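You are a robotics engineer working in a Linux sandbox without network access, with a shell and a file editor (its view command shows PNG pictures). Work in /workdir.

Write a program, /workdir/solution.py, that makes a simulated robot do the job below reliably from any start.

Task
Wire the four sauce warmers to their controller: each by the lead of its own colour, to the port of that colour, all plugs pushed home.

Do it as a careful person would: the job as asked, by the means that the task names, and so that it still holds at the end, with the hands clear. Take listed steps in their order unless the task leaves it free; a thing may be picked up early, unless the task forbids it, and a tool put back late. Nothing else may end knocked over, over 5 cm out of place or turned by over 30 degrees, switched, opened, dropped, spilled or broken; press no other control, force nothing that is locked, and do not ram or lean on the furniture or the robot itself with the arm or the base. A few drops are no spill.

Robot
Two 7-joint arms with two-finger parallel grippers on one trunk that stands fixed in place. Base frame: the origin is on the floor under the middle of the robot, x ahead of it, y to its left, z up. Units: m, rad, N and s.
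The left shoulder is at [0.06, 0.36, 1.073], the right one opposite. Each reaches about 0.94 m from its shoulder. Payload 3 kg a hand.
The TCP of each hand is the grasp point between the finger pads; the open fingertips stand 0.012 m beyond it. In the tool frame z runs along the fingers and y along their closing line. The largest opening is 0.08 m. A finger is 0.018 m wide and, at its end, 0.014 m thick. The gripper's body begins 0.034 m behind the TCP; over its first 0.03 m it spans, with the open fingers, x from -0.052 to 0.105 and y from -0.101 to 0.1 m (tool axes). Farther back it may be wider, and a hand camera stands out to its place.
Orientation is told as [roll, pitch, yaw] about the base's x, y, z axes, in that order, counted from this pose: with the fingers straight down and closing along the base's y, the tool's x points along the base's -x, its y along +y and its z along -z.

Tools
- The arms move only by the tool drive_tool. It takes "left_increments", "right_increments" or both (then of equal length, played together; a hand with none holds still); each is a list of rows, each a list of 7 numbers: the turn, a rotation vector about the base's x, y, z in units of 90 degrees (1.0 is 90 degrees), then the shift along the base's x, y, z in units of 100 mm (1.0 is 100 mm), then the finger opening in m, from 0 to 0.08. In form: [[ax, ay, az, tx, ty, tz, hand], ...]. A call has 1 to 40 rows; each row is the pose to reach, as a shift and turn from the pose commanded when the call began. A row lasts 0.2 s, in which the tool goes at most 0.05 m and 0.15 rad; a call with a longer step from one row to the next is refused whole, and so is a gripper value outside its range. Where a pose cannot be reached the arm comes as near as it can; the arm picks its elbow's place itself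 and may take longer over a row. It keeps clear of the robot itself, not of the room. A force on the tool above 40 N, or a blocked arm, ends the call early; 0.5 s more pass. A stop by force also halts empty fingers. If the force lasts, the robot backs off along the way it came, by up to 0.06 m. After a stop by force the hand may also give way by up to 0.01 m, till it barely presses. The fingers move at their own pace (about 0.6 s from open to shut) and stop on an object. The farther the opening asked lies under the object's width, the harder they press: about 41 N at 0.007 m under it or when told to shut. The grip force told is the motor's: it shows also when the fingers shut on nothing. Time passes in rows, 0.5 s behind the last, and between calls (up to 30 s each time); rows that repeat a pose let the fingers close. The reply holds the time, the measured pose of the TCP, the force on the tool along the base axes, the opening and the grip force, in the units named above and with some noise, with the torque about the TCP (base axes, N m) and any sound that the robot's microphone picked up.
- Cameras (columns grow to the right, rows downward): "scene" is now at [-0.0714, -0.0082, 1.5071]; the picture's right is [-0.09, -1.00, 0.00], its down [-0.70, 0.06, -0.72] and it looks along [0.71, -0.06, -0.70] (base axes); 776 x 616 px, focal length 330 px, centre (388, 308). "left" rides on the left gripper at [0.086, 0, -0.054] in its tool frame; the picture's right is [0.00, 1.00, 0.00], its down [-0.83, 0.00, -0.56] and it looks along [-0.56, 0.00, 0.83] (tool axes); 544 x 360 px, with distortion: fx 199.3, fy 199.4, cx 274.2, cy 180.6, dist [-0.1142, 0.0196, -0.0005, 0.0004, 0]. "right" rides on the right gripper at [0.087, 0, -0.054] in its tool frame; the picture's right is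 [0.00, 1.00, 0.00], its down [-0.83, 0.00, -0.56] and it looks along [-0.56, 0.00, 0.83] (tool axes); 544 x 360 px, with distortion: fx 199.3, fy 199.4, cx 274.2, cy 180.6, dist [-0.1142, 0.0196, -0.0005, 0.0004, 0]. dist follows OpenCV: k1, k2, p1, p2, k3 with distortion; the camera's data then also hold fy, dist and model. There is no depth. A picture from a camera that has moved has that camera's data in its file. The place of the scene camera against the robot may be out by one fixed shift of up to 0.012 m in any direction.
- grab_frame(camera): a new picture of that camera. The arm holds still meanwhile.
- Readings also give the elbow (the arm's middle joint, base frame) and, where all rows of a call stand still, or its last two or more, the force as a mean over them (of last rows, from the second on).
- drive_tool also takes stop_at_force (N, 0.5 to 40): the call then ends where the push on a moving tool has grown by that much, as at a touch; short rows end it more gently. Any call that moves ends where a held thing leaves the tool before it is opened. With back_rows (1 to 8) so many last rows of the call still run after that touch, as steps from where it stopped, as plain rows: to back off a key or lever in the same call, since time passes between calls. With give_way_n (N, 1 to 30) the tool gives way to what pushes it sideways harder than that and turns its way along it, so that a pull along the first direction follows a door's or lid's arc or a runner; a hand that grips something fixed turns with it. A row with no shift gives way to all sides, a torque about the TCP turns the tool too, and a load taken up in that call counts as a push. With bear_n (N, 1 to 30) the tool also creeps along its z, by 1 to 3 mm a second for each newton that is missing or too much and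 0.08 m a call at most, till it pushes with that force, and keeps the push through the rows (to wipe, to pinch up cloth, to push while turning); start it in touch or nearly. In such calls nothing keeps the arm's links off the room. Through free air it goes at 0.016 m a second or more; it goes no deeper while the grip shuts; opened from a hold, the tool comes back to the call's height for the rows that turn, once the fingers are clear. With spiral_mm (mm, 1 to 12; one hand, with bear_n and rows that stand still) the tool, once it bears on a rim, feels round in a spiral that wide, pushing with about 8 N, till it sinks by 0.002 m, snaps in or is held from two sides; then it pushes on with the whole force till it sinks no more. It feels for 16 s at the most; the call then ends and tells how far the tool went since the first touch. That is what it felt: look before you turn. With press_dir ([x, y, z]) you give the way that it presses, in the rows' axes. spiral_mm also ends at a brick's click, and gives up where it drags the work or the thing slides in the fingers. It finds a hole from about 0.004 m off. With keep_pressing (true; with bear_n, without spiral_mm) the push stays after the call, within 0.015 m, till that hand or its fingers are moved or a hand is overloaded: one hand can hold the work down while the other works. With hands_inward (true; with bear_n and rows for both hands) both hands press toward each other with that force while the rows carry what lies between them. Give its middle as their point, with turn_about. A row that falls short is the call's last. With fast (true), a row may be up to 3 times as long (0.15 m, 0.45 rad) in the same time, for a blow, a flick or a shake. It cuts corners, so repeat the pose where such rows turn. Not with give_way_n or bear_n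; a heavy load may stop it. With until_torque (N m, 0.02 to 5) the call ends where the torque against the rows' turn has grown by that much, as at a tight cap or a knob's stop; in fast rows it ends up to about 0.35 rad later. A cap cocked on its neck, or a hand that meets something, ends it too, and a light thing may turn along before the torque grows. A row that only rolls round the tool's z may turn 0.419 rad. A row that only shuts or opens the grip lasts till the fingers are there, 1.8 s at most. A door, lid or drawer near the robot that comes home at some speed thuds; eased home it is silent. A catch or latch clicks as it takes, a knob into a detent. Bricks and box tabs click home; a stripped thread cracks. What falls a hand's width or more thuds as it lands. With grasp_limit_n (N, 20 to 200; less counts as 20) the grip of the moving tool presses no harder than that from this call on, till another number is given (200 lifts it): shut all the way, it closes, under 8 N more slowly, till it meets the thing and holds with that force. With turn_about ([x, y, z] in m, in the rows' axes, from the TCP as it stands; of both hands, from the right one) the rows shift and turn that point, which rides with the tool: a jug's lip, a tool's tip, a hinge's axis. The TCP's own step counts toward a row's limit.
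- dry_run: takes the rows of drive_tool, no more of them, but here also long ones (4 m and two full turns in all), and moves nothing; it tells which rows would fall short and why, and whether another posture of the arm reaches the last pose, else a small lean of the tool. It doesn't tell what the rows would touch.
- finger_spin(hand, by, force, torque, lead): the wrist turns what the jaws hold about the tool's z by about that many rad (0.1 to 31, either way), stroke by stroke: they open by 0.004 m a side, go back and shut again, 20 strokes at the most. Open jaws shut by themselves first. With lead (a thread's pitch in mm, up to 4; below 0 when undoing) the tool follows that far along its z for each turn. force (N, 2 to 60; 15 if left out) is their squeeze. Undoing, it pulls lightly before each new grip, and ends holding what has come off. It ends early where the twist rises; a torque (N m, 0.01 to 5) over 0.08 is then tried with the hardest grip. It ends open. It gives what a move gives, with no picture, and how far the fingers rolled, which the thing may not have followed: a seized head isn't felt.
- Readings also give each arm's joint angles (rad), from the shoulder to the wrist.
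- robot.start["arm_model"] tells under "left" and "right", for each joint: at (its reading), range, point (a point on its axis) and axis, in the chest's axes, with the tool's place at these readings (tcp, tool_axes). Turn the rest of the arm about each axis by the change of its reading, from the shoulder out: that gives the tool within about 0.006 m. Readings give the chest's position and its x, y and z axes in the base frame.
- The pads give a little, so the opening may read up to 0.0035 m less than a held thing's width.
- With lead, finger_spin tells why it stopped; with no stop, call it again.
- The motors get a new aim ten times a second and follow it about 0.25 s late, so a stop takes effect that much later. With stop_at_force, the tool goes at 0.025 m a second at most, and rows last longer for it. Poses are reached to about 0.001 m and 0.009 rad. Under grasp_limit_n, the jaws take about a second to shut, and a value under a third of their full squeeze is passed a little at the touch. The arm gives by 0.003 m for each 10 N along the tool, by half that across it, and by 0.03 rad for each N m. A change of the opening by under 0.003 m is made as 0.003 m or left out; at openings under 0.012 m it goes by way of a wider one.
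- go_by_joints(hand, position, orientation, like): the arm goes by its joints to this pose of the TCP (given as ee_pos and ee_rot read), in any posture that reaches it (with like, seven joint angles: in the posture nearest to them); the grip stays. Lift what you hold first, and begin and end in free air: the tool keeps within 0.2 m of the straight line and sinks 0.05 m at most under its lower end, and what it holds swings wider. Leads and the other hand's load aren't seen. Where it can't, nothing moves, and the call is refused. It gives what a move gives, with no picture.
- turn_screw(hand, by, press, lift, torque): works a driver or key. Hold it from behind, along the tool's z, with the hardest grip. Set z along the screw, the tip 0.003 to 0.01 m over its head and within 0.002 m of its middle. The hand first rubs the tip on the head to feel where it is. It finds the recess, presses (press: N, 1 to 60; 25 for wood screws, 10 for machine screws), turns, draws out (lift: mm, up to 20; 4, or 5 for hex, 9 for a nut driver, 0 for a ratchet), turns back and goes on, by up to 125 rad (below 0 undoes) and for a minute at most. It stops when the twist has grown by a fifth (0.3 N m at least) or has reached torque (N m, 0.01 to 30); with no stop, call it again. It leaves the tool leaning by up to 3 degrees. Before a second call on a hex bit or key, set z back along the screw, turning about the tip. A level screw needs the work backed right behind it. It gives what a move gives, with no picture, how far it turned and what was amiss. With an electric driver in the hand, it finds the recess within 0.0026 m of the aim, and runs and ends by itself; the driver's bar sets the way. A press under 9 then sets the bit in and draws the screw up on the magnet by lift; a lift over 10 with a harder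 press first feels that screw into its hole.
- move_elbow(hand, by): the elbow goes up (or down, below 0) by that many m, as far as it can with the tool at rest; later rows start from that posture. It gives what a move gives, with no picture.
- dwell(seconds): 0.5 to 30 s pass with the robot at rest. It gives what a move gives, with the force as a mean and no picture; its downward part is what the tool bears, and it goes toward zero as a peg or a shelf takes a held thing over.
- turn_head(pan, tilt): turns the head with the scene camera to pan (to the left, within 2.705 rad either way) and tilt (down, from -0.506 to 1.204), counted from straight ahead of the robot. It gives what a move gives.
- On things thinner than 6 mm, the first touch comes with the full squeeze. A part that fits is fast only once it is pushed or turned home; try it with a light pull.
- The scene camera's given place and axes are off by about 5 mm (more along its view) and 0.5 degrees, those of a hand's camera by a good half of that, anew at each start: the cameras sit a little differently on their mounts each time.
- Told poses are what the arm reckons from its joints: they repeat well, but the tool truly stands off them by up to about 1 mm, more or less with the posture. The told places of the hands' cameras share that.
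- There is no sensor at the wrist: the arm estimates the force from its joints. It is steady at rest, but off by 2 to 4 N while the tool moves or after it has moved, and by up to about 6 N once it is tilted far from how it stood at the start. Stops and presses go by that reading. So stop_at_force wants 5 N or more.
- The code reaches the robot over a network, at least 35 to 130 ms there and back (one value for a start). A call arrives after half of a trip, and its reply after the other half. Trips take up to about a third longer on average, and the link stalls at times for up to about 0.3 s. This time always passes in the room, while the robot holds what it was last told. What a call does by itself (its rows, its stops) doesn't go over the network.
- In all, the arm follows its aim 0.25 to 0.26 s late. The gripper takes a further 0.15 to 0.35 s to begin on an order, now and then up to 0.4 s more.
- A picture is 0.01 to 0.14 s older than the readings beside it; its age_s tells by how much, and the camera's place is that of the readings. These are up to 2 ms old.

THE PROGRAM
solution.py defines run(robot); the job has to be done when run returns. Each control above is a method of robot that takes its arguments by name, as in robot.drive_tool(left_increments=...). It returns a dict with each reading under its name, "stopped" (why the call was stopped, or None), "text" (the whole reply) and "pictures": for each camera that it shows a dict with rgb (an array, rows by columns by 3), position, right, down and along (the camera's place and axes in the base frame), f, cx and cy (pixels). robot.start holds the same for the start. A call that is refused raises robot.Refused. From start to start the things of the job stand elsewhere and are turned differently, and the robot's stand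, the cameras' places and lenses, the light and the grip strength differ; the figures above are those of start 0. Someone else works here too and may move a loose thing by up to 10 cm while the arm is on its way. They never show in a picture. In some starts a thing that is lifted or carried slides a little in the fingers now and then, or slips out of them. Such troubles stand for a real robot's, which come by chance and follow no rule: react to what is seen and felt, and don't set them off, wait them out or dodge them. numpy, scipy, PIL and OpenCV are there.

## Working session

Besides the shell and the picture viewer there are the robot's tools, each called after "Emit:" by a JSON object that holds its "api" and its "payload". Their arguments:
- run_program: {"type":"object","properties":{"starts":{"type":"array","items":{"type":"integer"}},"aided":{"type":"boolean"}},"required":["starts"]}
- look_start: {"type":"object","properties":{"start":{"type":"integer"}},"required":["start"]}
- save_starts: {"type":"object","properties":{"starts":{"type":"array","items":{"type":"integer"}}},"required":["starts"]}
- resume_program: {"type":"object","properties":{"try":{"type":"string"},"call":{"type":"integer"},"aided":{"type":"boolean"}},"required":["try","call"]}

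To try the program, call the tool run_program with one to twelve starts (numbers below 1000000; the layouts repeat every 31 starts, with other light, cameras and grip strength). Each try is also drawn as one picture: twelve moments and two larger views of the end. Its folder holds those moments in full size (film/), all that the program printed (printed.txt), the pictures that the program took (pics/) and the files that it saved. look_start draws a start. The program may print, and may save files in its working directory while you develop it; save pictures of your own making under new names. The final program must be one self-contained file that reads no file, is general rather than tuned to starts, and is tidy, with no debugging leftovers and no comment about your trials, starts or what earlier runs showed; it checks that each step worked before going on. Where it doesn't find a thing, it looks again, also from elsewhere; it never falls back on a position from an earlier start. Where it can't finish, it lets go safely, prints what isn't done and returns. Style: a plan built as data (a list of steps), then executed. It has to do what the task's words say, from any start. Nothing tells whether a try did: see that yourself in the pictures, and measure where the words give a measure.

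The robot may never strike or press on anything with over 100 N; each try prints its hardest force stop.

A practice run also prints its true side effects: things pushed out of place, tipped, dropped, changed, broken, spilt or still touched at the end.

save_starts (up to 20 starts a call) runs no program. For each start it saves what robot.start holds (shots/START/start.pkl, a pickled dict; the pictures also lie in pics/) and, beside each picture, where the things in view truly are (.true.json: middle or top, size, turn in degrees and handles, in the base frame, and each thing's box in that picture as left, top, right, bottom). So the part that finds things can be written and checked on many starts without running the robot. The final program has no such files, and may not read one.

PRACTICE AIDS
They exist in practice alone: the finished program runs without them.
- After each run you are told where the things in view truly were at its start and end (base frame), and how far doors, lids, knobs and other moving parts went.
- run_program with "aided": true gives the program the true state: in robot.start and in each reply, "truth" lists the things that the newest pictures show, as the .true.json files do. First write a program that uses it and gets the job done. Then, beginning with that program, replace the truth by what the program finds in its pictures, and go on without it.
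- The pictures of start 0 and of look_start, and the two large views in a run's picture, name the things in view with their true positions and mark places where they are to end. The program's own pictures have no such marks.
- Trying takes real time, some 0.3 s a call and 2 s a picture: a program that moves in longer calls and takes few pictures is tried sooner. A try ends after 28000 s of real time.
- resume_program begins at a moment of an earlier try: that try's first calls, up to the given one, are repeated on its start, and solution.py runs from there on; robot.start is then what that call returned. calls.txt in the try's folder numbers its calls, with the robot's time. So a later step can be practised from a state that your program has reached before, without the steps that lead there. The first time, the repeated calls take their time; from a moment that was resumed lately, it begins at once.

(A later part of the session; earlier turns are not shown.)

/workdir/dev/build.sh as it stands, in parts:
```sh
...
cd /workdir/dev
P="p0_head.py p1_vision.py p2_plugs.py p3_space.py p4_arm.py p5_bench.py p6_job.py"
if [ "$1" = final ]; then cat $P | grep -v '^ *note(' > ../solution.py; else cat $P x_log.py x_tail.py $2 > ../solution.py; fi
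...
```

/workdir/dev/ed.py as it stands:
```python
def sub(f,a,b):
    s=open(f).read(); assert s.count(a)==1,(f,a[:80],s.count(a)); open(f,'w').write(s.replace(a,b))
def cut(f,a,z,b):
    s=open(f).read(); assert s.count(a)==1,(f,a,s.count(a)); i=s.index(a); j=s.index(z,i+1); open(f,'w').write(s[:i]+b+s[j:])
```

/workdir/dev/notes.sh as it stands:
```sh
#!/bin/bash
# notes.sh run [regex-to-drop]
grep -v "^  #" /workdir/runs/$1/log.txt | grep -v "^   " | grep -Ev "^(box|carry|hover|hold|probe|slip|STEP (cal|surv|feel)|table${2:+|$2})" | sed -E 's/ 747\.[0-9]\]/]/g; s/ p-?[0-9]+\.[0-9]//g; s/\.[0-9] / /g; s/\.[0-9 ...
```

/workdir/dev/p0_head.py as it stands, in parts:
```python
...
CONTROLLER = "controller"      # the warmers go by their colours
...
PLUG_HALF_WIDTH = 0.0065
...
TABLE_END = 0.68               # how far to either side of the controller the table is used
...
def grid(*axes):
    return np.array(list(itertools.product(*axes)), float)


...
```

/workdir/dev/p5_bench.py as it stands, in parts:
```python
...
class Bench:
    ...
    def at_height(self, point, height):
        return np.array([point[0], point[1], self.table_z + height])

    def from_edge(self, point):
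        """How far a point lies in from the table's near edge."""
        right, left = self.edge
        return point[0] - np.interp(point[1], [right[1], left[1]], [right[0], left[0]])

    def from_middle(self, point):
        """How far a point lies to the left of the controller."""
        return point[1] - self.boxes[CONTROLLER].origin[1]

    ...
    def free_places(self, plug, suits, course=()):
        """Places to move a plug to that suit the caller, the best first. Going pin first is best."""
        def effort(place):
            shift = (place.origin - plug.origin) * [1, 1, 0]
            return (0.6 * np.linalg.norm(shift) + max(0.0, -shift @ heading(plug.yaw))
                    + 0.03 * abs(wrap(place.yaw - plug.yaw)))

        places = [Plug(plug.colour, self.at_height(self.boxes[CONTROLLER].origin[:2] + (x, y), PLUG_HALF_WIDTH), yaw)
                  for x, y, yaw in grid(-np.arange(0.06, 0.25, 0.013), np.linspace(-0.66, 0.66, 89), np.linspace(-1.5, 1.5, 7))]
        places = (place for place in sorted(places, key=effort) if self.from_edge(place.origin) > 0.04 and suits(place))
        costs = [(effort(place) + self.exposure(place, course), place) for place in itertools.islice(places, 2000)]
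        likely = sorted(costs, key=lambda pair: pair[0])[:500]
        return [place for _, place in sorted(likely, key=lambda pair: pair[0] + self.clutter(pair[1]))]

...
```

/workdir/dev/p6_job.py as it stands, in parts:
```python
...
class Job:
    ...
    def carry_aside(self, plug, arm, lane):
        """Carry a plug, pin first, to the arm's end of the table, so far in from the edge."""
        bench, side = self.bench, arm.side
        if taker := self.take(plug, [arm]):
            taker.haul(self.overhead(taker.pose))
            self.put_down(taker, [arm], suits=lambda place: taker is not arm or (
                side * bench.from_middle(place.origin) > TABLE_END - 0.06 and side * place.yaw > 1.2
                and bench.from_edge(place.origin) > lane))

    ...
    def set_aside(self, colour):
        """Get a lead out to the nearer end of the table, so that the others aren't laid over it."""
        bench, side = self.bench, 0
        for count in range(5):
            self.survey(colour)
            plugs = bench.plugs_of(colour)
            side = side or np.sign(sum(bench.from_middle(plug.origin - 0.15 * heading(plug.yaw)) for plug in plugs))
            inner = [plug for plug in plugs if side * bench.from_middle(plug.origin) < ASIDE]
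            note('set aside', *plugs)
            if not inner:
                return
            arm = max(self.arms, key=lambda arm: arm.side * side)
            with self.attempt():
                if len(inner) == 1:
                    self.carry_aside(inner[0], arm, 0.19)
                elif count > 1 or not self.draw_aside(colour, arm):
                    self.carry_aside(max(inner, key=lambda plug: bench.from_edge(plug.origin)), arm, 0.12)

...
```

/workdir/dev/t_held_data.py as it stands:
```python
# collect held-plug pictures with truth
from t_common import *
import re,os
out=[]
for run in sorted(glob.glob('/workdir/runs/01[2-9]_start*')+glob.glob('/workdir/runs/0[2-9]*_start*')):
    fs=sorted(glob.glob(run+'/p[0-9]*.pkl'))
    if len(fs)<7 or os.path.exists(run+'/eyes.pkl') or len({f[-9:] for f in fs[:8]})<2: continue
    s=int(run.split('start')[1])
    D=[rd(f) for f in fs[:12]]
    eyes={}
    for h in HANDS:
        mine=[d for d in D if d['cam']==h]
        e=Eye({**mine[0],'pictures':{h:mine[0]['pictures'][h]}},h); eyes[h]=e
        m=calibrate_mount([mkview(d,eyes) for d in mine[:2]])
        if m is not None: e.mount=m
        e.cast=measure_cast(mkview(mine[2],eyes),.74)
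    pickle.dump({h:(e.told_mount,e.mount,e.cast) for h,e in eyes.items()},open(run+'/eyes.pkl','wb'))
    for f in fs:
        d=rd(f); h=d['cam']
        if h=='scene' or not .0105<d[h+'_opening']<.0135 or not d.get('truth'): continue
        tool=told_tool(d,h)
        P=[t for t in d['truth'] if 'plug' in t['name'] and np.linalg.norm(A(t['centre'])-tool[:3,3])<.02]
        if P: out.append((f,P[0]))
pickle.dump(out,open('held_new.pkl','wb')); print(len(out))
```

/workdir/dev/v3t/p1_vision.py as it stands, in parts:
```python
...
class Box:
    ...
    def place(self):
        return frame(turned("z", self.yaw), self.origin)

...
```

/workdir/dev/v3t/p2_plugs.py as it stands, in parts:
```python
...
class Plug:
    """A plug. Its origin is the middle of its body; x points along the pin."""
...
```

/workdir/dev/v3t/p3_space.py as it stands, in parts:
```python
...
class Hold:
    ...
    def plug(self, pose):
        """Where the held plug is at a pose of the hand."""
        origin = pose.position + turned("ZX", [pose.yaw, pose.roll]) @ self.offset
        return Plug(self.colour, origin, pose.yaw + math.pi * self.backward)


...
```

Emit:
{"api": "run_program", "payload": {"starts": [3,18,28,9,30,16,24,22]}}

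```text
start 3: the program ran to its end; ended at 368 s after 169 calls; force stops 0; side effects: none; picture: runs/021_start3/film.png
truly, at the start (base frame, m): red lead middle [0.58, -0.224, 0.742]; red plug middle [0.576, -0.073, 0.746], turned -18.0 degrees; red plug middle [0.62, -0.079, 0.746], turned -3.0 degrees; yellow lead middle [0.529, 0.227, 0.717]; yellow plug middle [0.591, 0.095, 0.747], turned -57.0 degrees; yellow plug middle [0.627, 0.122, 0.746], turned -110.0 degrees; green lead middle [0.695, -0.243, 0.742]; green plug middle [0.675, -0.094, 0.746], turned -156.0 degrees; green plug middle [0.719, -0.094, 0.746], turned -1.0 degrees; blue lead middle [0.69, 0.144, 0.742]; blue plug middle [0.624, 0.008, 0.746], turned 124.0 degrees; blue plug middle [0.666, -0.005, 0.746], turned -4.0 degrees; pesto warmer middle [0.847, -0.235, 0.808], turned -84.0 degrees; curry warmer middle [0.86, 0.141, 0.808], turned -87.0 degrees; cream warmer middle [0.857, -0.379, 0.808], turned -86.0 degrees; gravy warmer middle [0.852, 0.284, 0.808], turned -91.0 degrees
truly, at the end (base frame, m): red lead middle [0.642, -0.621, 0.742]; red plug middle [0.603, -0.468, 0.746], turned 84.0 degrees; red plug middle [0.675, -0.475, 0.746], turned -106.0 degrees; yellow lead middle [0.606, 0.338, 0.742]; yellow plug middle [0.614, 0.101, 0.746], turned -63.0 degrees; yellow plug middle [0.717, 0.548, 0.746], turned -21.0 degrees; green lead middle [0.695, -0.243, 0.742]; green plug middle [0.675, -0.094, 0.746], turned 119.0 degrees; green plug middle [0.719, -0.094, 0.746], turned -1.0 degrees; blue lead middle [0.69, 0.144, 0.742]; blue plug middle [0.624, 0.008, 0.746], turned 124.0 degrees; blue plug middle [0.666, -0.005, 0.746], turned -4.0 degrees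; pesto warmer middle [0.847, -0.235, 0.808], turned -84.0 degrees; gravy warmer middle [0.852, 0.284, 0.808], turned -91.0 degrees; curry warmer middle [0.86, 0.141, 0.808], turned -87.0 degrees; warmer controller middle [0.838, -0.042, 0.771], turned -83.0 degrees

start 18: the program ran to its end; ended at 363 s after 169 calls; force stops 0; side effects: none; picture: runs/021_start18/film.png
truly, at the start (base frame, m): red lead middle [0.642, -0.141, 0.742]; red plug middle [0.59, -0.013, 0.746], turned 143.0 degrees; red plug middle [0.626, 0.012, 0.746], turned 98.0 degrees; yellow lead middle [0.488, 0.203, 0.727]; yellow plug middle [0.541, 0.064, 0.746], turned -113.0 degrees; yellow plug middle [0.579, 0.086, 0.746], turned -103.0 degrees; green lead middle [0.701, -0.303, 0.742]; green plug middle [0.676, -0.154, 0.746], turned -154.0 degrees; green plug middle [0.72, -0.154, 0.746], turned 1.0 degrees; blue lead middle [0.656, 0.272, 0.742]; blue plug middle [0.627, 0.124, 0.746], turned -171.0 degrees; blue plug middle [0.671, 0.122, 0.746], turned -32.0 degrees; curry warmer middle [0.862, 0.18, 0.808], turned -91.0 degrees; pesto warmer middle [0.813, -0.184, 0.808], turned -91.0 degrees; cream warmer middle [0.817, -0.34, 0.808], turned -103.0 degrees; gravy warmer middle [0.887, 0.327, 0.808], turned -92.0 degrees
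truly, at the end (base frame, m): red lead middle [0.589, -0.579, 0.742]; red plug middle [0.539, -0.448, 0.746], turned 49.0 degrees; red plug middle [0.622, -0.419, 0.746], turned 75.0 degrees; yellow lead middle [0.564, 0.353, 0.742]; yellow plug middle [0.568, 0.115, 0.746], turned 91.0 degrees; yellow plug middle [0.677, 0.563, 0.746], turned -17.0 degrees; green lead middle [0.702, -0.303, 0.742]; green plug middle [0.677, -0.155, 0.746], turned 74.0 degrees; green plug middle [0.72, -0.154, 0.746], turned 1.0 degrees; blue lead middle [0.656, 0.272, 0.742]; blue plug middle [0.627, 0.124, 0.746], turned -171.0 degrees; blue plug middle [0.671, 0.122, 0.746], turned -32.0 degrees; pesto warmer middle [0.813, -0.184, 0.808], turned -91.0 degrees; cream warmer middle [0.817, -0.34, 0.808], turned -103.0 degrees; curry warmer middle [0.862, 0.18, 0.808], turned -91.0 degrees; warmer controller middle [0.805, -0.001, 0.771], turned -86.0 degrees

start 28: the program ran to its end; ended at 414 s after 179 calls; force stops 0; side effects: sw red lead a is still touched; picture: runs/021_start28/film.png
truly, at the start (base frame, m): red lead middle [0.738, -0.188, 0.773]; red plug middle [0.67, -0.068, 0.746], turned -44.0 degrees; red plug middle [0.711, -0.051, 0.746], turned 123.0 degrees; yellow lead middle [0.562, 0.254, 0.74]; yellow plug middle [0.605, 0.109, 0.746], turned -69.0 degrees; yellow plug middle [0.644, 0.127, 0.746], turned -153.0 degrees; green lead middle [0.652, -0.324, 0.742]; green plug middle [0.668, -0.174, 0.746], turned 134.0 degrees; green plug middle [0.711, -0.185, 0.746], turned 79.0 degrees; blue lead middle [0.764, 0.248, 0.742]; blue plug middle [0.699, 0.112, 0.746], turned 36.0 degrees; blue plug middle [0.741, 0.099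, 0.746], turned 80.0 degrees; pesto warmer middle [0.825, -0.241, 0.808], turned -97.0 degrees
truly, at the end (base frame, m): red lead middle [0.656, -0.39, 0.786]; red plug middle [0.68, -0.152, 0.895], turned -13.0 degrees; red plug middle [0.666, -0.648, 0.747], turned -11.0 degrees; yellow lead middle [0.607, 0.374, 0.742]; yellow plug middle [0.625, 0.146, 0.746], turned 32.0 degrees; yellow plug middle [0.718, 0.575, 0.746], turned -34.0 degrees; green lead middle [0.646, -0.322, 0.742]; green plug middle [0.654, -0.172, 0.746], turned -158.0 degrees; green plug middle [0.711, -0.185, 0.746], turned 8.0 degrees; blue lead middle [0.764, 0.248, 0.742]; blue plug middle [0.699, 0.112, 0.746], turned 36.0 degrees; blue plug middle [0.741, 0.099, 0.746], turned 80.0 degrees; pesto warmer middle [0.825, -0.241, 0.808], turned -97.0 degrees; warmer controller middle [0.838, -0.045, 0.771], turned -85.0 degrees; cream warmer middle [0.868, -0.408, 0.808], turned -107.0 degrees; curry warmer middle [0.899, 0.144, 0.808], turned -79.0 degrees
abort troubles

start 9: the program ran to its end; ended at 369 s after 168 calls; force stops 0; side effects: none; picture: runs/021_start9/film.png
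truly, at the start (base frame, m): red lead middle [0.575, -0.273, 0.742]; red plug middle [0.617, -0.128, 0.746], turned -14.0 degrees; red plug middle [0.657, -0.146, 0.746], turned -17.0 degrees; yellow lead middle [0.7, 0.199, 0.743]; yellow plug middle [0.627, 0.068, 0.746], turned -136.0 degrees; yellow plug middle [0.668, 0.051, 0.746], turned 167.0 degrees; green lead middle [0.699, -0.206, 0.742]; green plug middle [0.671, -0.055, 0.746], turned 103.0 degrees; green plug middle [0.714, -0.061, 0.746], turned 64.0 degrees; blue lead middle [0.746, 0.3, 0.744]; blue plug middle [0.692, 0.157, 0.746], turned -90.0 degrees; blue plug middle [0.739, 0.151, 0.746], turned 148.0 degrees; pesto warmer middle [0.807, -0.142, 0.808], turned -91.0 degrees; curry warmer middle [0.839, 0.241, 0.808], turned -87.0 degrees; gravy warmer middle [0.828, 0.401, 0.808], turned -73.0 degrees; cream warmer middle [0.873, -0.308, 0.808], turned -103.0 degrees
truly, at the end (base frame, m): red lead middle [0.628, -0.545, 0.742]; red plug middle [0.609, -0.386, 0.746], turned 96.0 degrees; red plug middle [0.676, -0.408, 0.746], turned -125.0 degrees; yellow lead middle [0.648, 0.298, 0.745]; yellow plug middle [0.619, 0.075, 0.746], turned 78.0 degrees; yellow plug middle [0.682, 0.526, 0.749], turned 122.0 degrees; green lead middle [0.699, -0.206, 0.742]; green plug middle [0.671, -0.055, 0.746], turned 103.0 degrees; green plug middle [0.714, -0.061, 0.746], turned 64.0 degrees; blue lead middle [0.725, 0.311, 0.745]; blue plug middle [0.66, 0.166, 0.746], turned -133.0 degrees; blue plug middle [0.68, 0.186, 0.748], turned -100.0 degrees; pesto warmer middle [0.807, -0.142, 0.808], turned -91.0 degrees; curry warmer middle [0.839, 0.241, 0.808], turned -87.0 degrees; warmer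 controller middle [0.833, 0.045, 0.771], turned -93.0 degrees; cream warmer middle [0.873, -0.308, 0.808], turned -103.0 degrees

start 30: the program ran to its end; ended at 327 s after 128 calls; force stops 0; side effects: none; picture: runs/021_start30/film.png
truly, at the start (base frame, m): red lead middle [0.553, -0.09, 0.754]; red plug middle [0.525, 0.058, 0.746], turned 7.0 degrees; red plug middle [0.55, 0.056, 0.746], turned 4.0 degrees; yellow lead middle [0.501, 0.35, 0.736]; yellow plug middle [0.563, 0.213, 0.746], turned -110.0 degrees; yellow plug middle [0.6, 0.236, 0.746], turned -140.0 degrees; green lead middle [0.583, -0.084, 0.745]; green plug middle [0.632, 0.059, 0.746], turned 63.0 degrees; green plug middle [0.669, 0.038, 0.746], turned 9.0 degrees; blue lead middle [0.708, 0.367, 0.742]; blue plug middle [0.687, 0.217, 0.746], turned -168.0 degrees; blue plug middle [0.731, 0.217, 0.746], turned -29.0 degrees; pesto warmer middle [0.809, -0.132, 0.808], turned -91.0 degrees; cream warmer middle [0.857, -0.286, 0.808], turned -96.0 degrees; curry warmer middle [0.857, 0.235, 0.808], turned -93.0 degrees; warmer controller middle [0.832, 0.051, 0.771], turned -94.0 degrees
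truly, at the end (base frame, m): red lead middle [0.636, -0.411, 0.743]; red plug middle [0.698, -0.574, 0.746], turned -90.0 degrees; red plug middle [0.625, -0.528, 0.746], turned 35.0 degrees; yellow lead middle [0.64, 0.551, 0.743]; yellow plug middle [0.698, 0.685, 0.747], turned 85.0 degrees; yellow plug middle [0.734, 0.66, 0.746], turned -170.0 degrees; green lead middle [0.609, -0.095, 0.742]; green plug middle [0.632, 0.058, 0.746], turned 123.0 degrees; green plug middle [0.669, 0.038, 0.746], turned -80.0 degrees; blue lead middle [0.708, 0.367, 0.742]; blue plug middle [0.687, 0.217, 0.746], turned -168.0 degrees; blue plug middle [0.731, 0.217, 0.746], turned -29.0 degrees; pesto warmer middle [0.809, -0.132, 0.808], turned -91.0 degrees; curry warmer middle [0.857, 0.235, 0.808], turned -93.0 degrees; cream warmer middle [0.857, -0.286, 0.808], turned -96.0 degrees; warmer controller middle [0.832, 0.051, 0.771], turned -94.0 degrees

start 16: the program ran to its end; ended at 142 s after 75 calls; force stops 0; side effects: none; picture: runs/021_start16/film.png
truly, at the start (base frame, m): red lead middle [0.603, -0.103, 0.755]; red plug middle [0.616, 0.041, 0.746], turned -3.0 degrees; red plug middle [0.653, 0.04, 0.746], turned -22.0 degrees; yellow lead middle [0.587, 0.348, 0.743]; yellow plug middle [0.532, 0.206, 0.746], turned 118.0 degrees; yellow plug middle [0.575, 0.197, 0.746], turned -114.0 degrees; green lead middle [0.681, -0.218, 0.742]; green plug middle [0.644, -0.073, 0.746], turned -122.0 degrees; green plug middle [0.686, -0.067, 0.746], turned 117.0 degrees; blue lead middle [0.629, 0.297, 0.743]; blue plug middle [0.633, 0.15, 0.746], turned -163.0 degrees; blue plug middle [0.677, 0.151, 0.746], turned 175.0 degrees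; pesto warmer middle [0.8, -0.139, 0.808], turned -96.0 degrees; cream warmer middle [0.809, -0.29, 0.808], turned -102.0 degrees; curry warmer middle [0.841, 0.226, 0.808], turned -84.0 degrees; warmer controller middle [0.781, 0.044, 0.771], turned -92.0 degrees
truly, at the end (base frame, m): red lead middle [0.606, -0.53, 0.755]; red plug middle [0.607, -0.384, 0.746], turned -1.0 degrees; red plug middle [0.621, -0.38, 0.746], turned -7.0 degrees; yellow lead middle [0.58, 0.615, 0.742]; yellow plug middle [0.533, 0.473, 0.746], turned -133.0 degrees; yellow plug middle [0.596, 0.462, 0.747], turned -85.0 degrees; green lead middle [0.682, -0.219, 0.742]; green plug middle [0.644, -0.075, 0.746], turned 6.0 degrees; green plug middle [0.686, -0.067, 0.746], turned 101.0 degrees; blue lead middle [0.635, 0.423, 0.743]; blue plug middle [0.623, 0.279, 0.746], turned -167.0 degrees; blue plug middle [0.662, 0.27, 0.746], turned 56.0 degrees; pesto warmer middle [0.8, -0.139, 0.808], turned -96.0 degrees; cream warmer middle [0.809, -0.29, 0.808], turned -102.0 degrees; curry warmer middle [0.841, 0.226, 0.808], turned -84.0 degrees; warmer controller middle [0.781, 0.044, 0.771], turned -92.0 degrees

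start 24: the program ran to its end; ended at 140 s after 74 calls; force stops 0; side effects: none; picture: runs/021_start24/film.png
truly, at the start (base frame, m): red lead middle [0.58, -0.253, 0.743]; red plug middle [0.574, -0.102, 0.747], turned -98.0 degrees; red plug middle [0.622, -0.107, 0.746], turned 25.0 degrees; yellow lead middle [0.611, 0.379, 0.742]; yellow plug middle [0.617, 0.228, 0.746], turned -169.0 degrees; yellow plug middle [0.66, 0.236, 0.746], turned -24.0 degrees; green lead middle [0.59, -0.067, 0.742]; green plug middle [0.638, 0.076, 0.746], turned -55.0 degrees; green plug middle [0.677, 0.056, 0.746], turned 14.0 degrees; blue lead middle [0.713, 0.299, 0.742]; blue plug middle [0.66, 0.158, 0.746], turned 180.0 degrees; blue plug middle [0.704, 0.149, 0.746], turned -41.0 degrees; pesto warmer middle [0.85, -0.126, 0.808], turned -83.0 degrees; curry warmer middle [0.86, 0.24, 0.808], turned -90.0 degrees; gravy warmer middle [0.84, 0.382, 0.808], turned -85.0 degrees; warmer controller middle [0.832, 0.06, 0.771], turned -84.0 degrees
truly, at the end (base frame, m): red lead middle [0.641, -0.517, 0.742]; red plug middle [0.608, -0.365, 0.748], turned 5.0 degrees; red plug middle [0.664, -0.372, 0.746], turned -80.0 degrees; yellow lead middle [0.637, 0.62, 0.742]; yellow plug middle [0.599, 0.47, 0.746], turned 178.0 degrees; yellow plug middle [0.672, 0.47, 0.746], turned -65.0 degrees; green lead middle [0.618, -0.266, 0.742]; green plug middle [0.609, -0.112, 0.746], turned 89.0 degrees; green plug middle [0.652, -0.124, 0.746], turned 77.0 degrees; blue lead middle [0.713, 0.299, 0.742]; blue plug middle [0.66, 0.158, 0.746], turned 180.0 degrees; blue plug middle [0.704, 0.149, 0.746], turned -41.0 degrees; pesto warmer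 middle [0.85, -0.126, 0.808], turned -83.0 degrees; curry warmer middle [0.86, 0.24, 0.808], turned -90.0 degrees; warmer controller middle [0.832, 0.06, 0.771], turned -84.0 degrees; gravy warmer middle [0.84, 0.382, 0.808], turned -85.0 degrees

start 22: the program ran to its end; ended at 360 s after 169 calls; force stops 0; side effects: none; picture: runs/021_start22/film.png
truly, at the start (base frame, m): red lead middle [0.619, -0.157, 0.742]; red plug middle [0.602, -0.007, 0.746], turned -77.0 degrees; red plug middle [0.646, -0.008, 0.746], turned 2.0 degrees; yellow lead middle [0.63, 0.284, 0.744]; yellow plug middle [0.55, 0.158, 0.746], turned 7.0 degrees; yellow plug middle [0.588, 0.137, 0.746], turned -8.0 degrees; green lead middle [0.691, -0.294, 0.742]; green plug middle [0.659, -0.147, 0.746], turned -152.0 degrees; green plug middle [0.703, -0.144, 0.746], turned 3.0 degrees; blue lead middle [0.653, 0.268, 0.744]; blue plug middle [0.666, 0.116, 0.746], turned -82.0 degrees; blue plug middle [0.705, 0.13, 0.746], turned 54.0 degrees; gravy warmer middle [0.783, 0.328, 0.808], turned -85.0 degrees; curry warmer middle [0.812, 0.175, 0.808], turned -83.0 degrees; pesto warmer middle [0.806, -0.193, 0.808], turned -95.0 degrees
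truly, at the end (base frame, m): red lead middle [0.587, -0.579, 0.742]; red plug middle [0.555, -0.431, 0.746], turned -71.0 degrees; red plug middle [0.627, -0.429, 0.746], turned 62.0 degrees; yellow lead middle [0.575, 0.434, 0.741]; yellow plug middle [0.572, 0.308, 0.746], turned -81.0 degrees; yellow plug middle [0.475, 0.468, 0.66], turned 86.0 degrees; green lead middle [0.691, -0.294, 0.742]; green plug middle [0.659, -0.147, 0.746], turned -152.0 degrees; green plug middle [0.703, -0.144, 0.746], turned 3.0 degrees; blue lead middle [0.632, 0.389, 0.744]; blue plug middle [0.648, 0.244, 0.746], turned 97.0 degrees; blue plug middle [0.671, 0.242, 0.746], turned 93.0 degrees; pesto warmer middle [0.806, -0.193, 0.808], turned -95.0 degrees; curry warmer middle [0.812, 0.175, 0.808], turned -83.0 degrees; gravy warmer middle [0.783, 0.328, 0.808], turned -85.0 degrees; warmer controller middle [0.799, -0.007, 0.771], turned -92.0 degrees
```

```bash
cd /workdir/dev; python3 t_held_data.py >/dev/null; for s in 3 22 28; do echo "== $s"; ./notes.sh 021_start$s "end|STEP|pinched" | cut -c1-150; done
```

```text
== 3
set aside yellow[590 94 746] y304 yellow[625 121 746] y305 @28 p10
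take yellow[626 121 746] y307 0.2811 left G(a0 u0.00 t0.30 r0.00 c1 e0) @32 p11
put yellow[717 580 746] y86 0.0000 0.0000 @40 p12
set aside yellow[568 110 746] y265 yellow[717 576 746] y83 @52 p14
take yellow[568 109 746] y265 0.3415 left G(a0 u0.00 t0.30 r0.00 c1 e0) @56 p15
TROUBLE there is no free place for the yellow plug @64 p16
put yellow[613 100 746] y-86 0.0169 0.0019 @64 p16
set aside yellow[612 100 746] y272 yellow[715 555 746] y65 @75 p18
take yellow[612 100 746] y273 0.2569 left G(a0 u0.00 t0.30 r0.00 c1 e0) @79 p19
TROUBLE there is no free place for the yellow plug @87 p20
put yellow[613 100 746] y-86 0.0169 0.0026 @87 p20
set aside yellow[613 100 746] y273 yellow[714 550. 746] y66 @98 p22
take yellow[613 100 746] y274 0.3667 left G(a0 u0.00 t0.30 r0.00 c1 e0) @102 p23
TROUBLE there is no free place for the yellow plug @110 p24
put yellow[613 100 746] y-86 0.0169 0.0021 @110 p24
set aside yellow[614 100. 746] y274 yellow[715. 546 746] y67 @121 p26
take yellow[614 99 746] y274 0.2378 left G(a0 u0.00 t0.30 r0.00 c1 e0) @125 p27
TROUBLE there is no free place for the yellow plug @133 p28
put yellow[613 100 746] y-86 0.0169 0.0016 @133 p28
set aside red[575 -72 746] y83 red[618 -78 746] y83 @144 p30
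aside 1.0270 P[571. -336. 751.] y361 t0.00 r0.00 P[642. -407. 766.] y361 t0.00 r0.00 P[642. -729. 766.] y361 t0.00 r0.00 @148 p31
set aside red[602. -469. 746] y93 red[673 -475 746] y92 @165 p33
== 22
set aside yellow[548 157 746] y252 yellow[586 136 746] y247 @28 p10
take yellow[587 136 746] y247 0.1478 left G(a0 u0.00 t0.30 r0.00 c1 e0) @32 p11
put yellow[626 623 746] y86 0.0000 0.0000 @40 p12
set aside yellow[585 610 746] y140 yellow[535 324 746] y253 @52 p14
take yellow[535 322 746] y253 0.1861 left G(a0 u0.00 t0.30 r0.00 c1 e0) @56 p15
TROUBLE there is no free place for the yellow plug @64 p16
put yellow[574 308 746] y-86 0.0000 0.0000 @64 p16
set aside yellow[571 307 746] y283 yellow[564 605 746] y138 @75 p18
take yellow[571 307 746] y283 0.2196 left G(a0 u0.00 t0.30 r0.00 c1 e0) @79 p19
TROUBLE there is no free place for the yellow plug @87 p20
put yellow[574 308 746] y-86 0.0000 0.0000 @87 p20
set aside yellow[570 307 746] y282 yellow[539 592 746] y4 @98 p22
take yellow[571 307 746] y282 0.2127 left G(a0 u0.00 t0.30 r0.00 c1 e0) @102 p23
TROUBLE there is no free place for the yellow plug @110 p24
put yellow[574 308 746] y-86 0.0000 0.0000 @110 p24
set aside yellow[570 308 746] y282 yellow[514 579 746] y15 @121 p26
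take yellow[570 307 746] y283 0.2245 left G(a0 u0.00 t0.30 r0.00 c1 e0) @125 p27
TROUBLE there is no free place for the yellow plug @133 p28
put yellow[574 308 746] y-86 0.0000 0.0000 @133 p28
set aside red[644 -7 746] y88 red[600 -6 746] y88 @144 p30
aside 1.0576 P[620. -269. 751.] y370 t0.00 r0.00 P[590. -299. 766.] y370 t0.00 r0.00 P[590. -687. 766.] y370 t0.00 r0.00 @148 p31
set aside red[553 -433. 746] y89 red[626 -428 746] y87 @165 p33
== 28
set aside yellow[643 125 746] y295 yellow[603 107 746] y295 @28 p10
take yellow[644 126 746] y295 0.1239 left G(a0 u0.00 t0.30 r0.00 c1 e0) @32 p11
put yellow[716 579 746] y86 0.0000 0.0000 @40 p12
set aside yellow[600 145 746] y286 yellow[715 573 746] y82 @52 p14
take yellow[600 146. 746] y286 0.1666 left G(a0 u0.00 t0.30 r0.00 c1 e0) @56 p15
TROUBLE there is no free place for the yellow plug @64 p16
put yellow[625 144 746] y-86 0.0000 0.0000 @64 p16
set aside yellow[625 144 746] y274 yellow[715 569 746] y64 @75 p18
take yellow[625 144 746] y274 0.2221 left G(a0 u0.00 t0.30 r0.00 c1 e0) @79 p19
TROUBLE there is no free place for the yellow plug @87 p20
put yellow[625 144 746] y-86 0.0000 0.0000 @87 p20
set aside yellow[624 144 746] y274 yellow[716 571 746] y65 @98 p22
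take yellow[625. 144 746] y274 0.1803 left G(a0 u0.00 t0.30 r0.00 c1 e0) @102 p23
TROUBLE there is no free place for the yellow plug @110 p24
put yellow[625 144 746] y-86 0.0000 0.0000 @110 p24
set aside yellow[624 144 746] y274 yellow[715 570 746] y64 @121 p26
take yellow[624 143 746] y274 0.1571 left G(a0 u0.00 t0.30 r0.00 c1 e0) @125 p27
TROUBLE there is no free place for the yellow plug @133 p28
put yellow[625 144 746] y-86 0.0000 0.0000 @133 p28
set aside red[669 -67 746] y111 red[710 -51 746] y110 @144 p30
take red[710 -51. 746] y113 0.8413 right G(a0 u0.00 t0.00 r-0.23 c1 e0) @148 p31
put red[679 -680 746] y-86 0.0000 0.0000 @156 p32
set aside red[680 -684 746] y263 red[684 -149 746] y103 @167 p34
take red[685. -148 746] y103 2.1612 right G(a10 u-0.45 t0.15 r-0.23 c1 e0) @171 p35
TROUBLE there is no free place for the red plug @179 p36
```

```bash
cd /workdir/dev && python3 seq.py 021_start3:9:999:5 021_start22:9:999:7 021_start30:9:999:5 021_start9:9:999:4
```

```text
(no output)
```

View /workdir/dev/a.png

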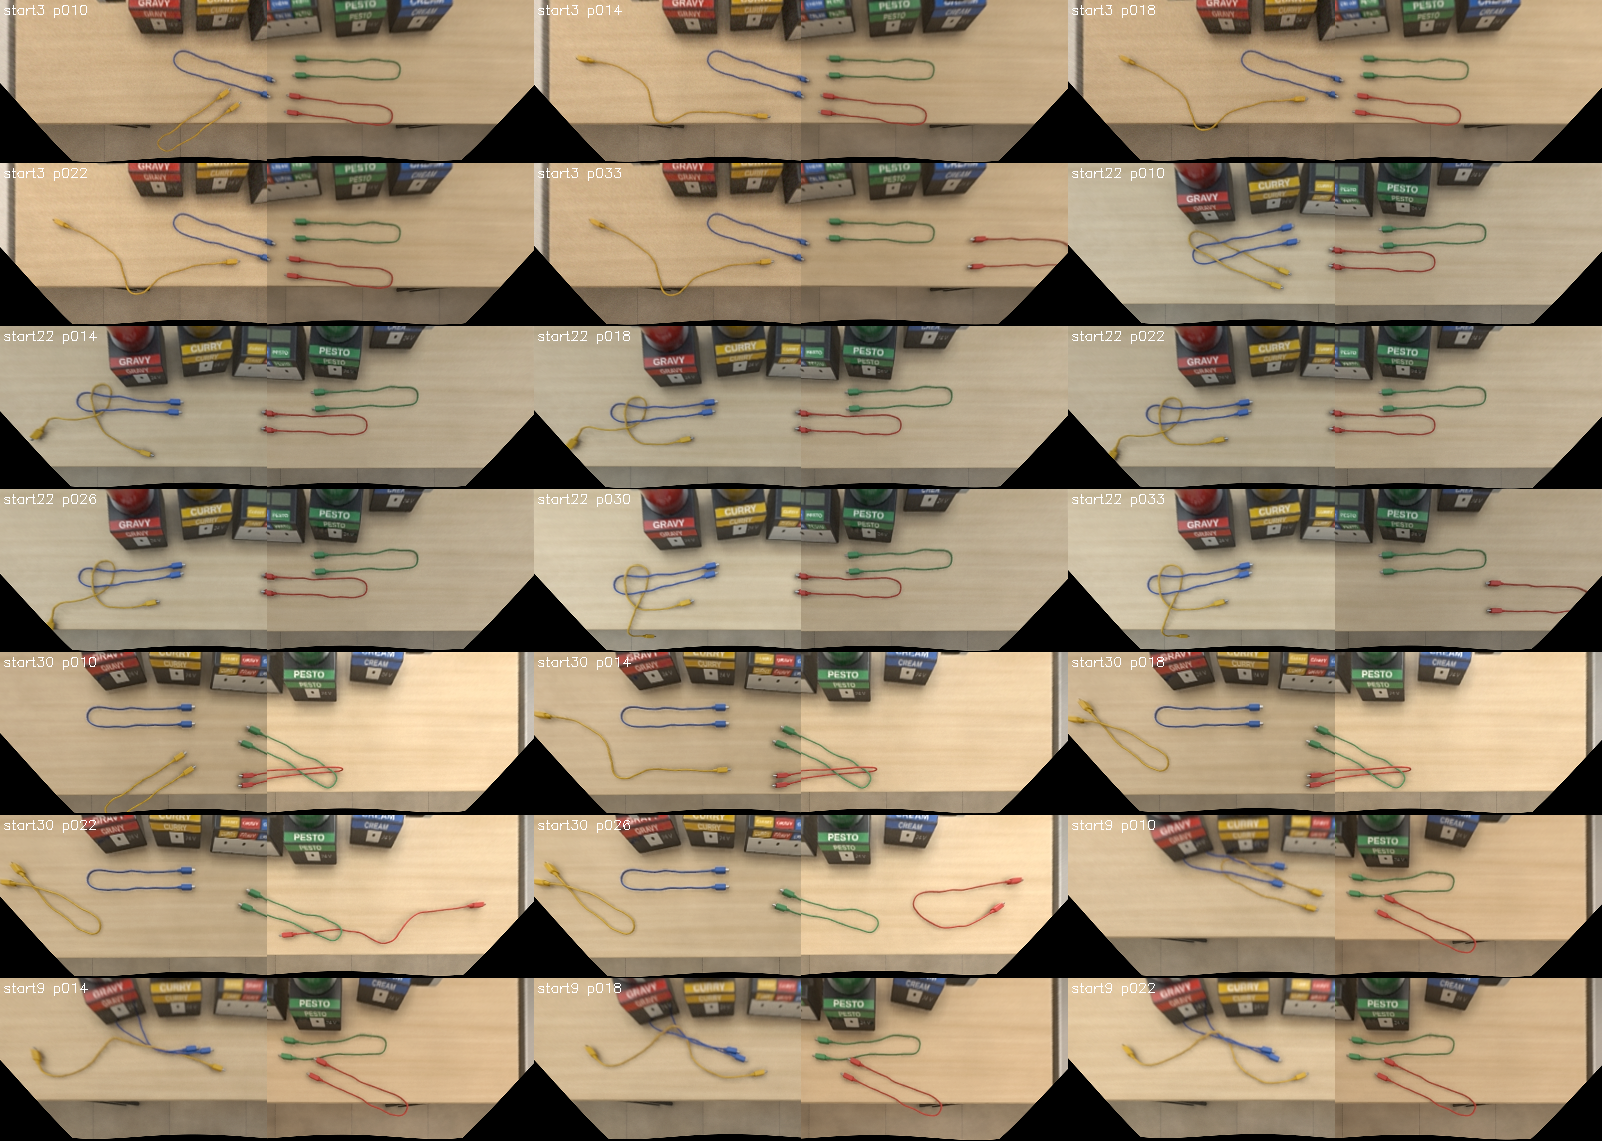

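```bash
cd /workdir/dev && python3 - <<'EOF'
from ed import *
cut('p5_bench.py','        places = [Plug(plug.colour, self.at_height(self.boxes[CONTROLLER].origin[:2]','        costs = [(effort','''        def is_open(place):
            beside_the_boxes = abs(self.from_middle(place.origin)) > TABLE_END - 0.12
            return beside_the_boxes or place.origin[0] < self.boxes[CONTROLLER].origin[0] - 0.055

        corner = [max(point[0] for point in self.edge), self.boxes[CONTROLLER].origin[1]]
        places = [Plug(plug.colour, self.at_height(corner + spot[:2], PLUG_HALF_WIDTH), spot[2])
                  for spot in grid(np.arange(0.045, 0.23, 0.013), np.linspace(-0.66, 0.66, 89), np.linspace(-1.5, 1.5, 7))]
        places = (place for place in sorted(places, key=effort) if is_open(place) and suits(place))
''')
sub('p6_job.py','self.carry_aside(inner[0], arm, 0.19)','self.carry_aside(inner[0], arm, 0.17)')
sub('p6_job.py','bench.from_edge(plug.origin)), arm, 0.12)','bench.from_edge(plug.origin)), arm, 0.11)')
sub('p6_job.py','side * bench.from_middle(place.origin) > TABLE_END - 0.06','side * bench.from_middle(place.origin) > TABLE_END - 0.09')
EOF
sed -i 's/^MAX_TROUBLES, MAX_CLOCK = .*/MAX_TROUBLES, MAX_CLOCK = 6, 1500/' x_tail.py; ./build.sh dev; sed -n '/def free_places/,/def way_aside/p' p5_bench.py
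```

```text
2073 solution.py
    def free_places(self, plug, suits, course=()):
        """Places to move a plug to that suit the caller, the best first. Going pin first is best."""
        def effort(place):
            shift = (place.origin - plug.origin) * [1, 1, 0]
            return (0.6 * np.linalg.norm(shift) + max(0.0, -shift @ heading(plug.yaw))
                    + 0.03 * abs(wrap(place.yaw - plug.yaw)))

        def is_open(place):
            beside_the_boxes = abs(self.from_middle(place.origin)) > TABLE_END - 0.12
            return beside_the_boxes or place.origin[0] < self.boxes[CONTROLLER].origin[0] - 0.055

        corner = [max(point[0] for point in self.edge), self.boxes[CONTROLLER].origin[1]]
        places = [Plug(plug.colour, self.at_height(corner + spot[:2], PLUG_HALF_WIDTH), spot[2])
                  for spot in grid(np.arange(0.045, 0.23, 0.013), np.linspace(-0.66, 0.66, 89), np.linspace(-1.5, 1.5, 7))]
        places = (place for place in sorted(places, key=effort) if is_open(place) and suits(place))
        costs = [(effort(place) + self.exposure(place, course), place) for place in itertools.islice(places, 2000)]
        likely = sorted(costs, key=lambda pair: pair[0])[:500]
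        return [place for _, place in sorted(likely, key=lambda pair: pair[0] + self.clutter(pair[1]))]

    def way_aside(self, pose, side):
```

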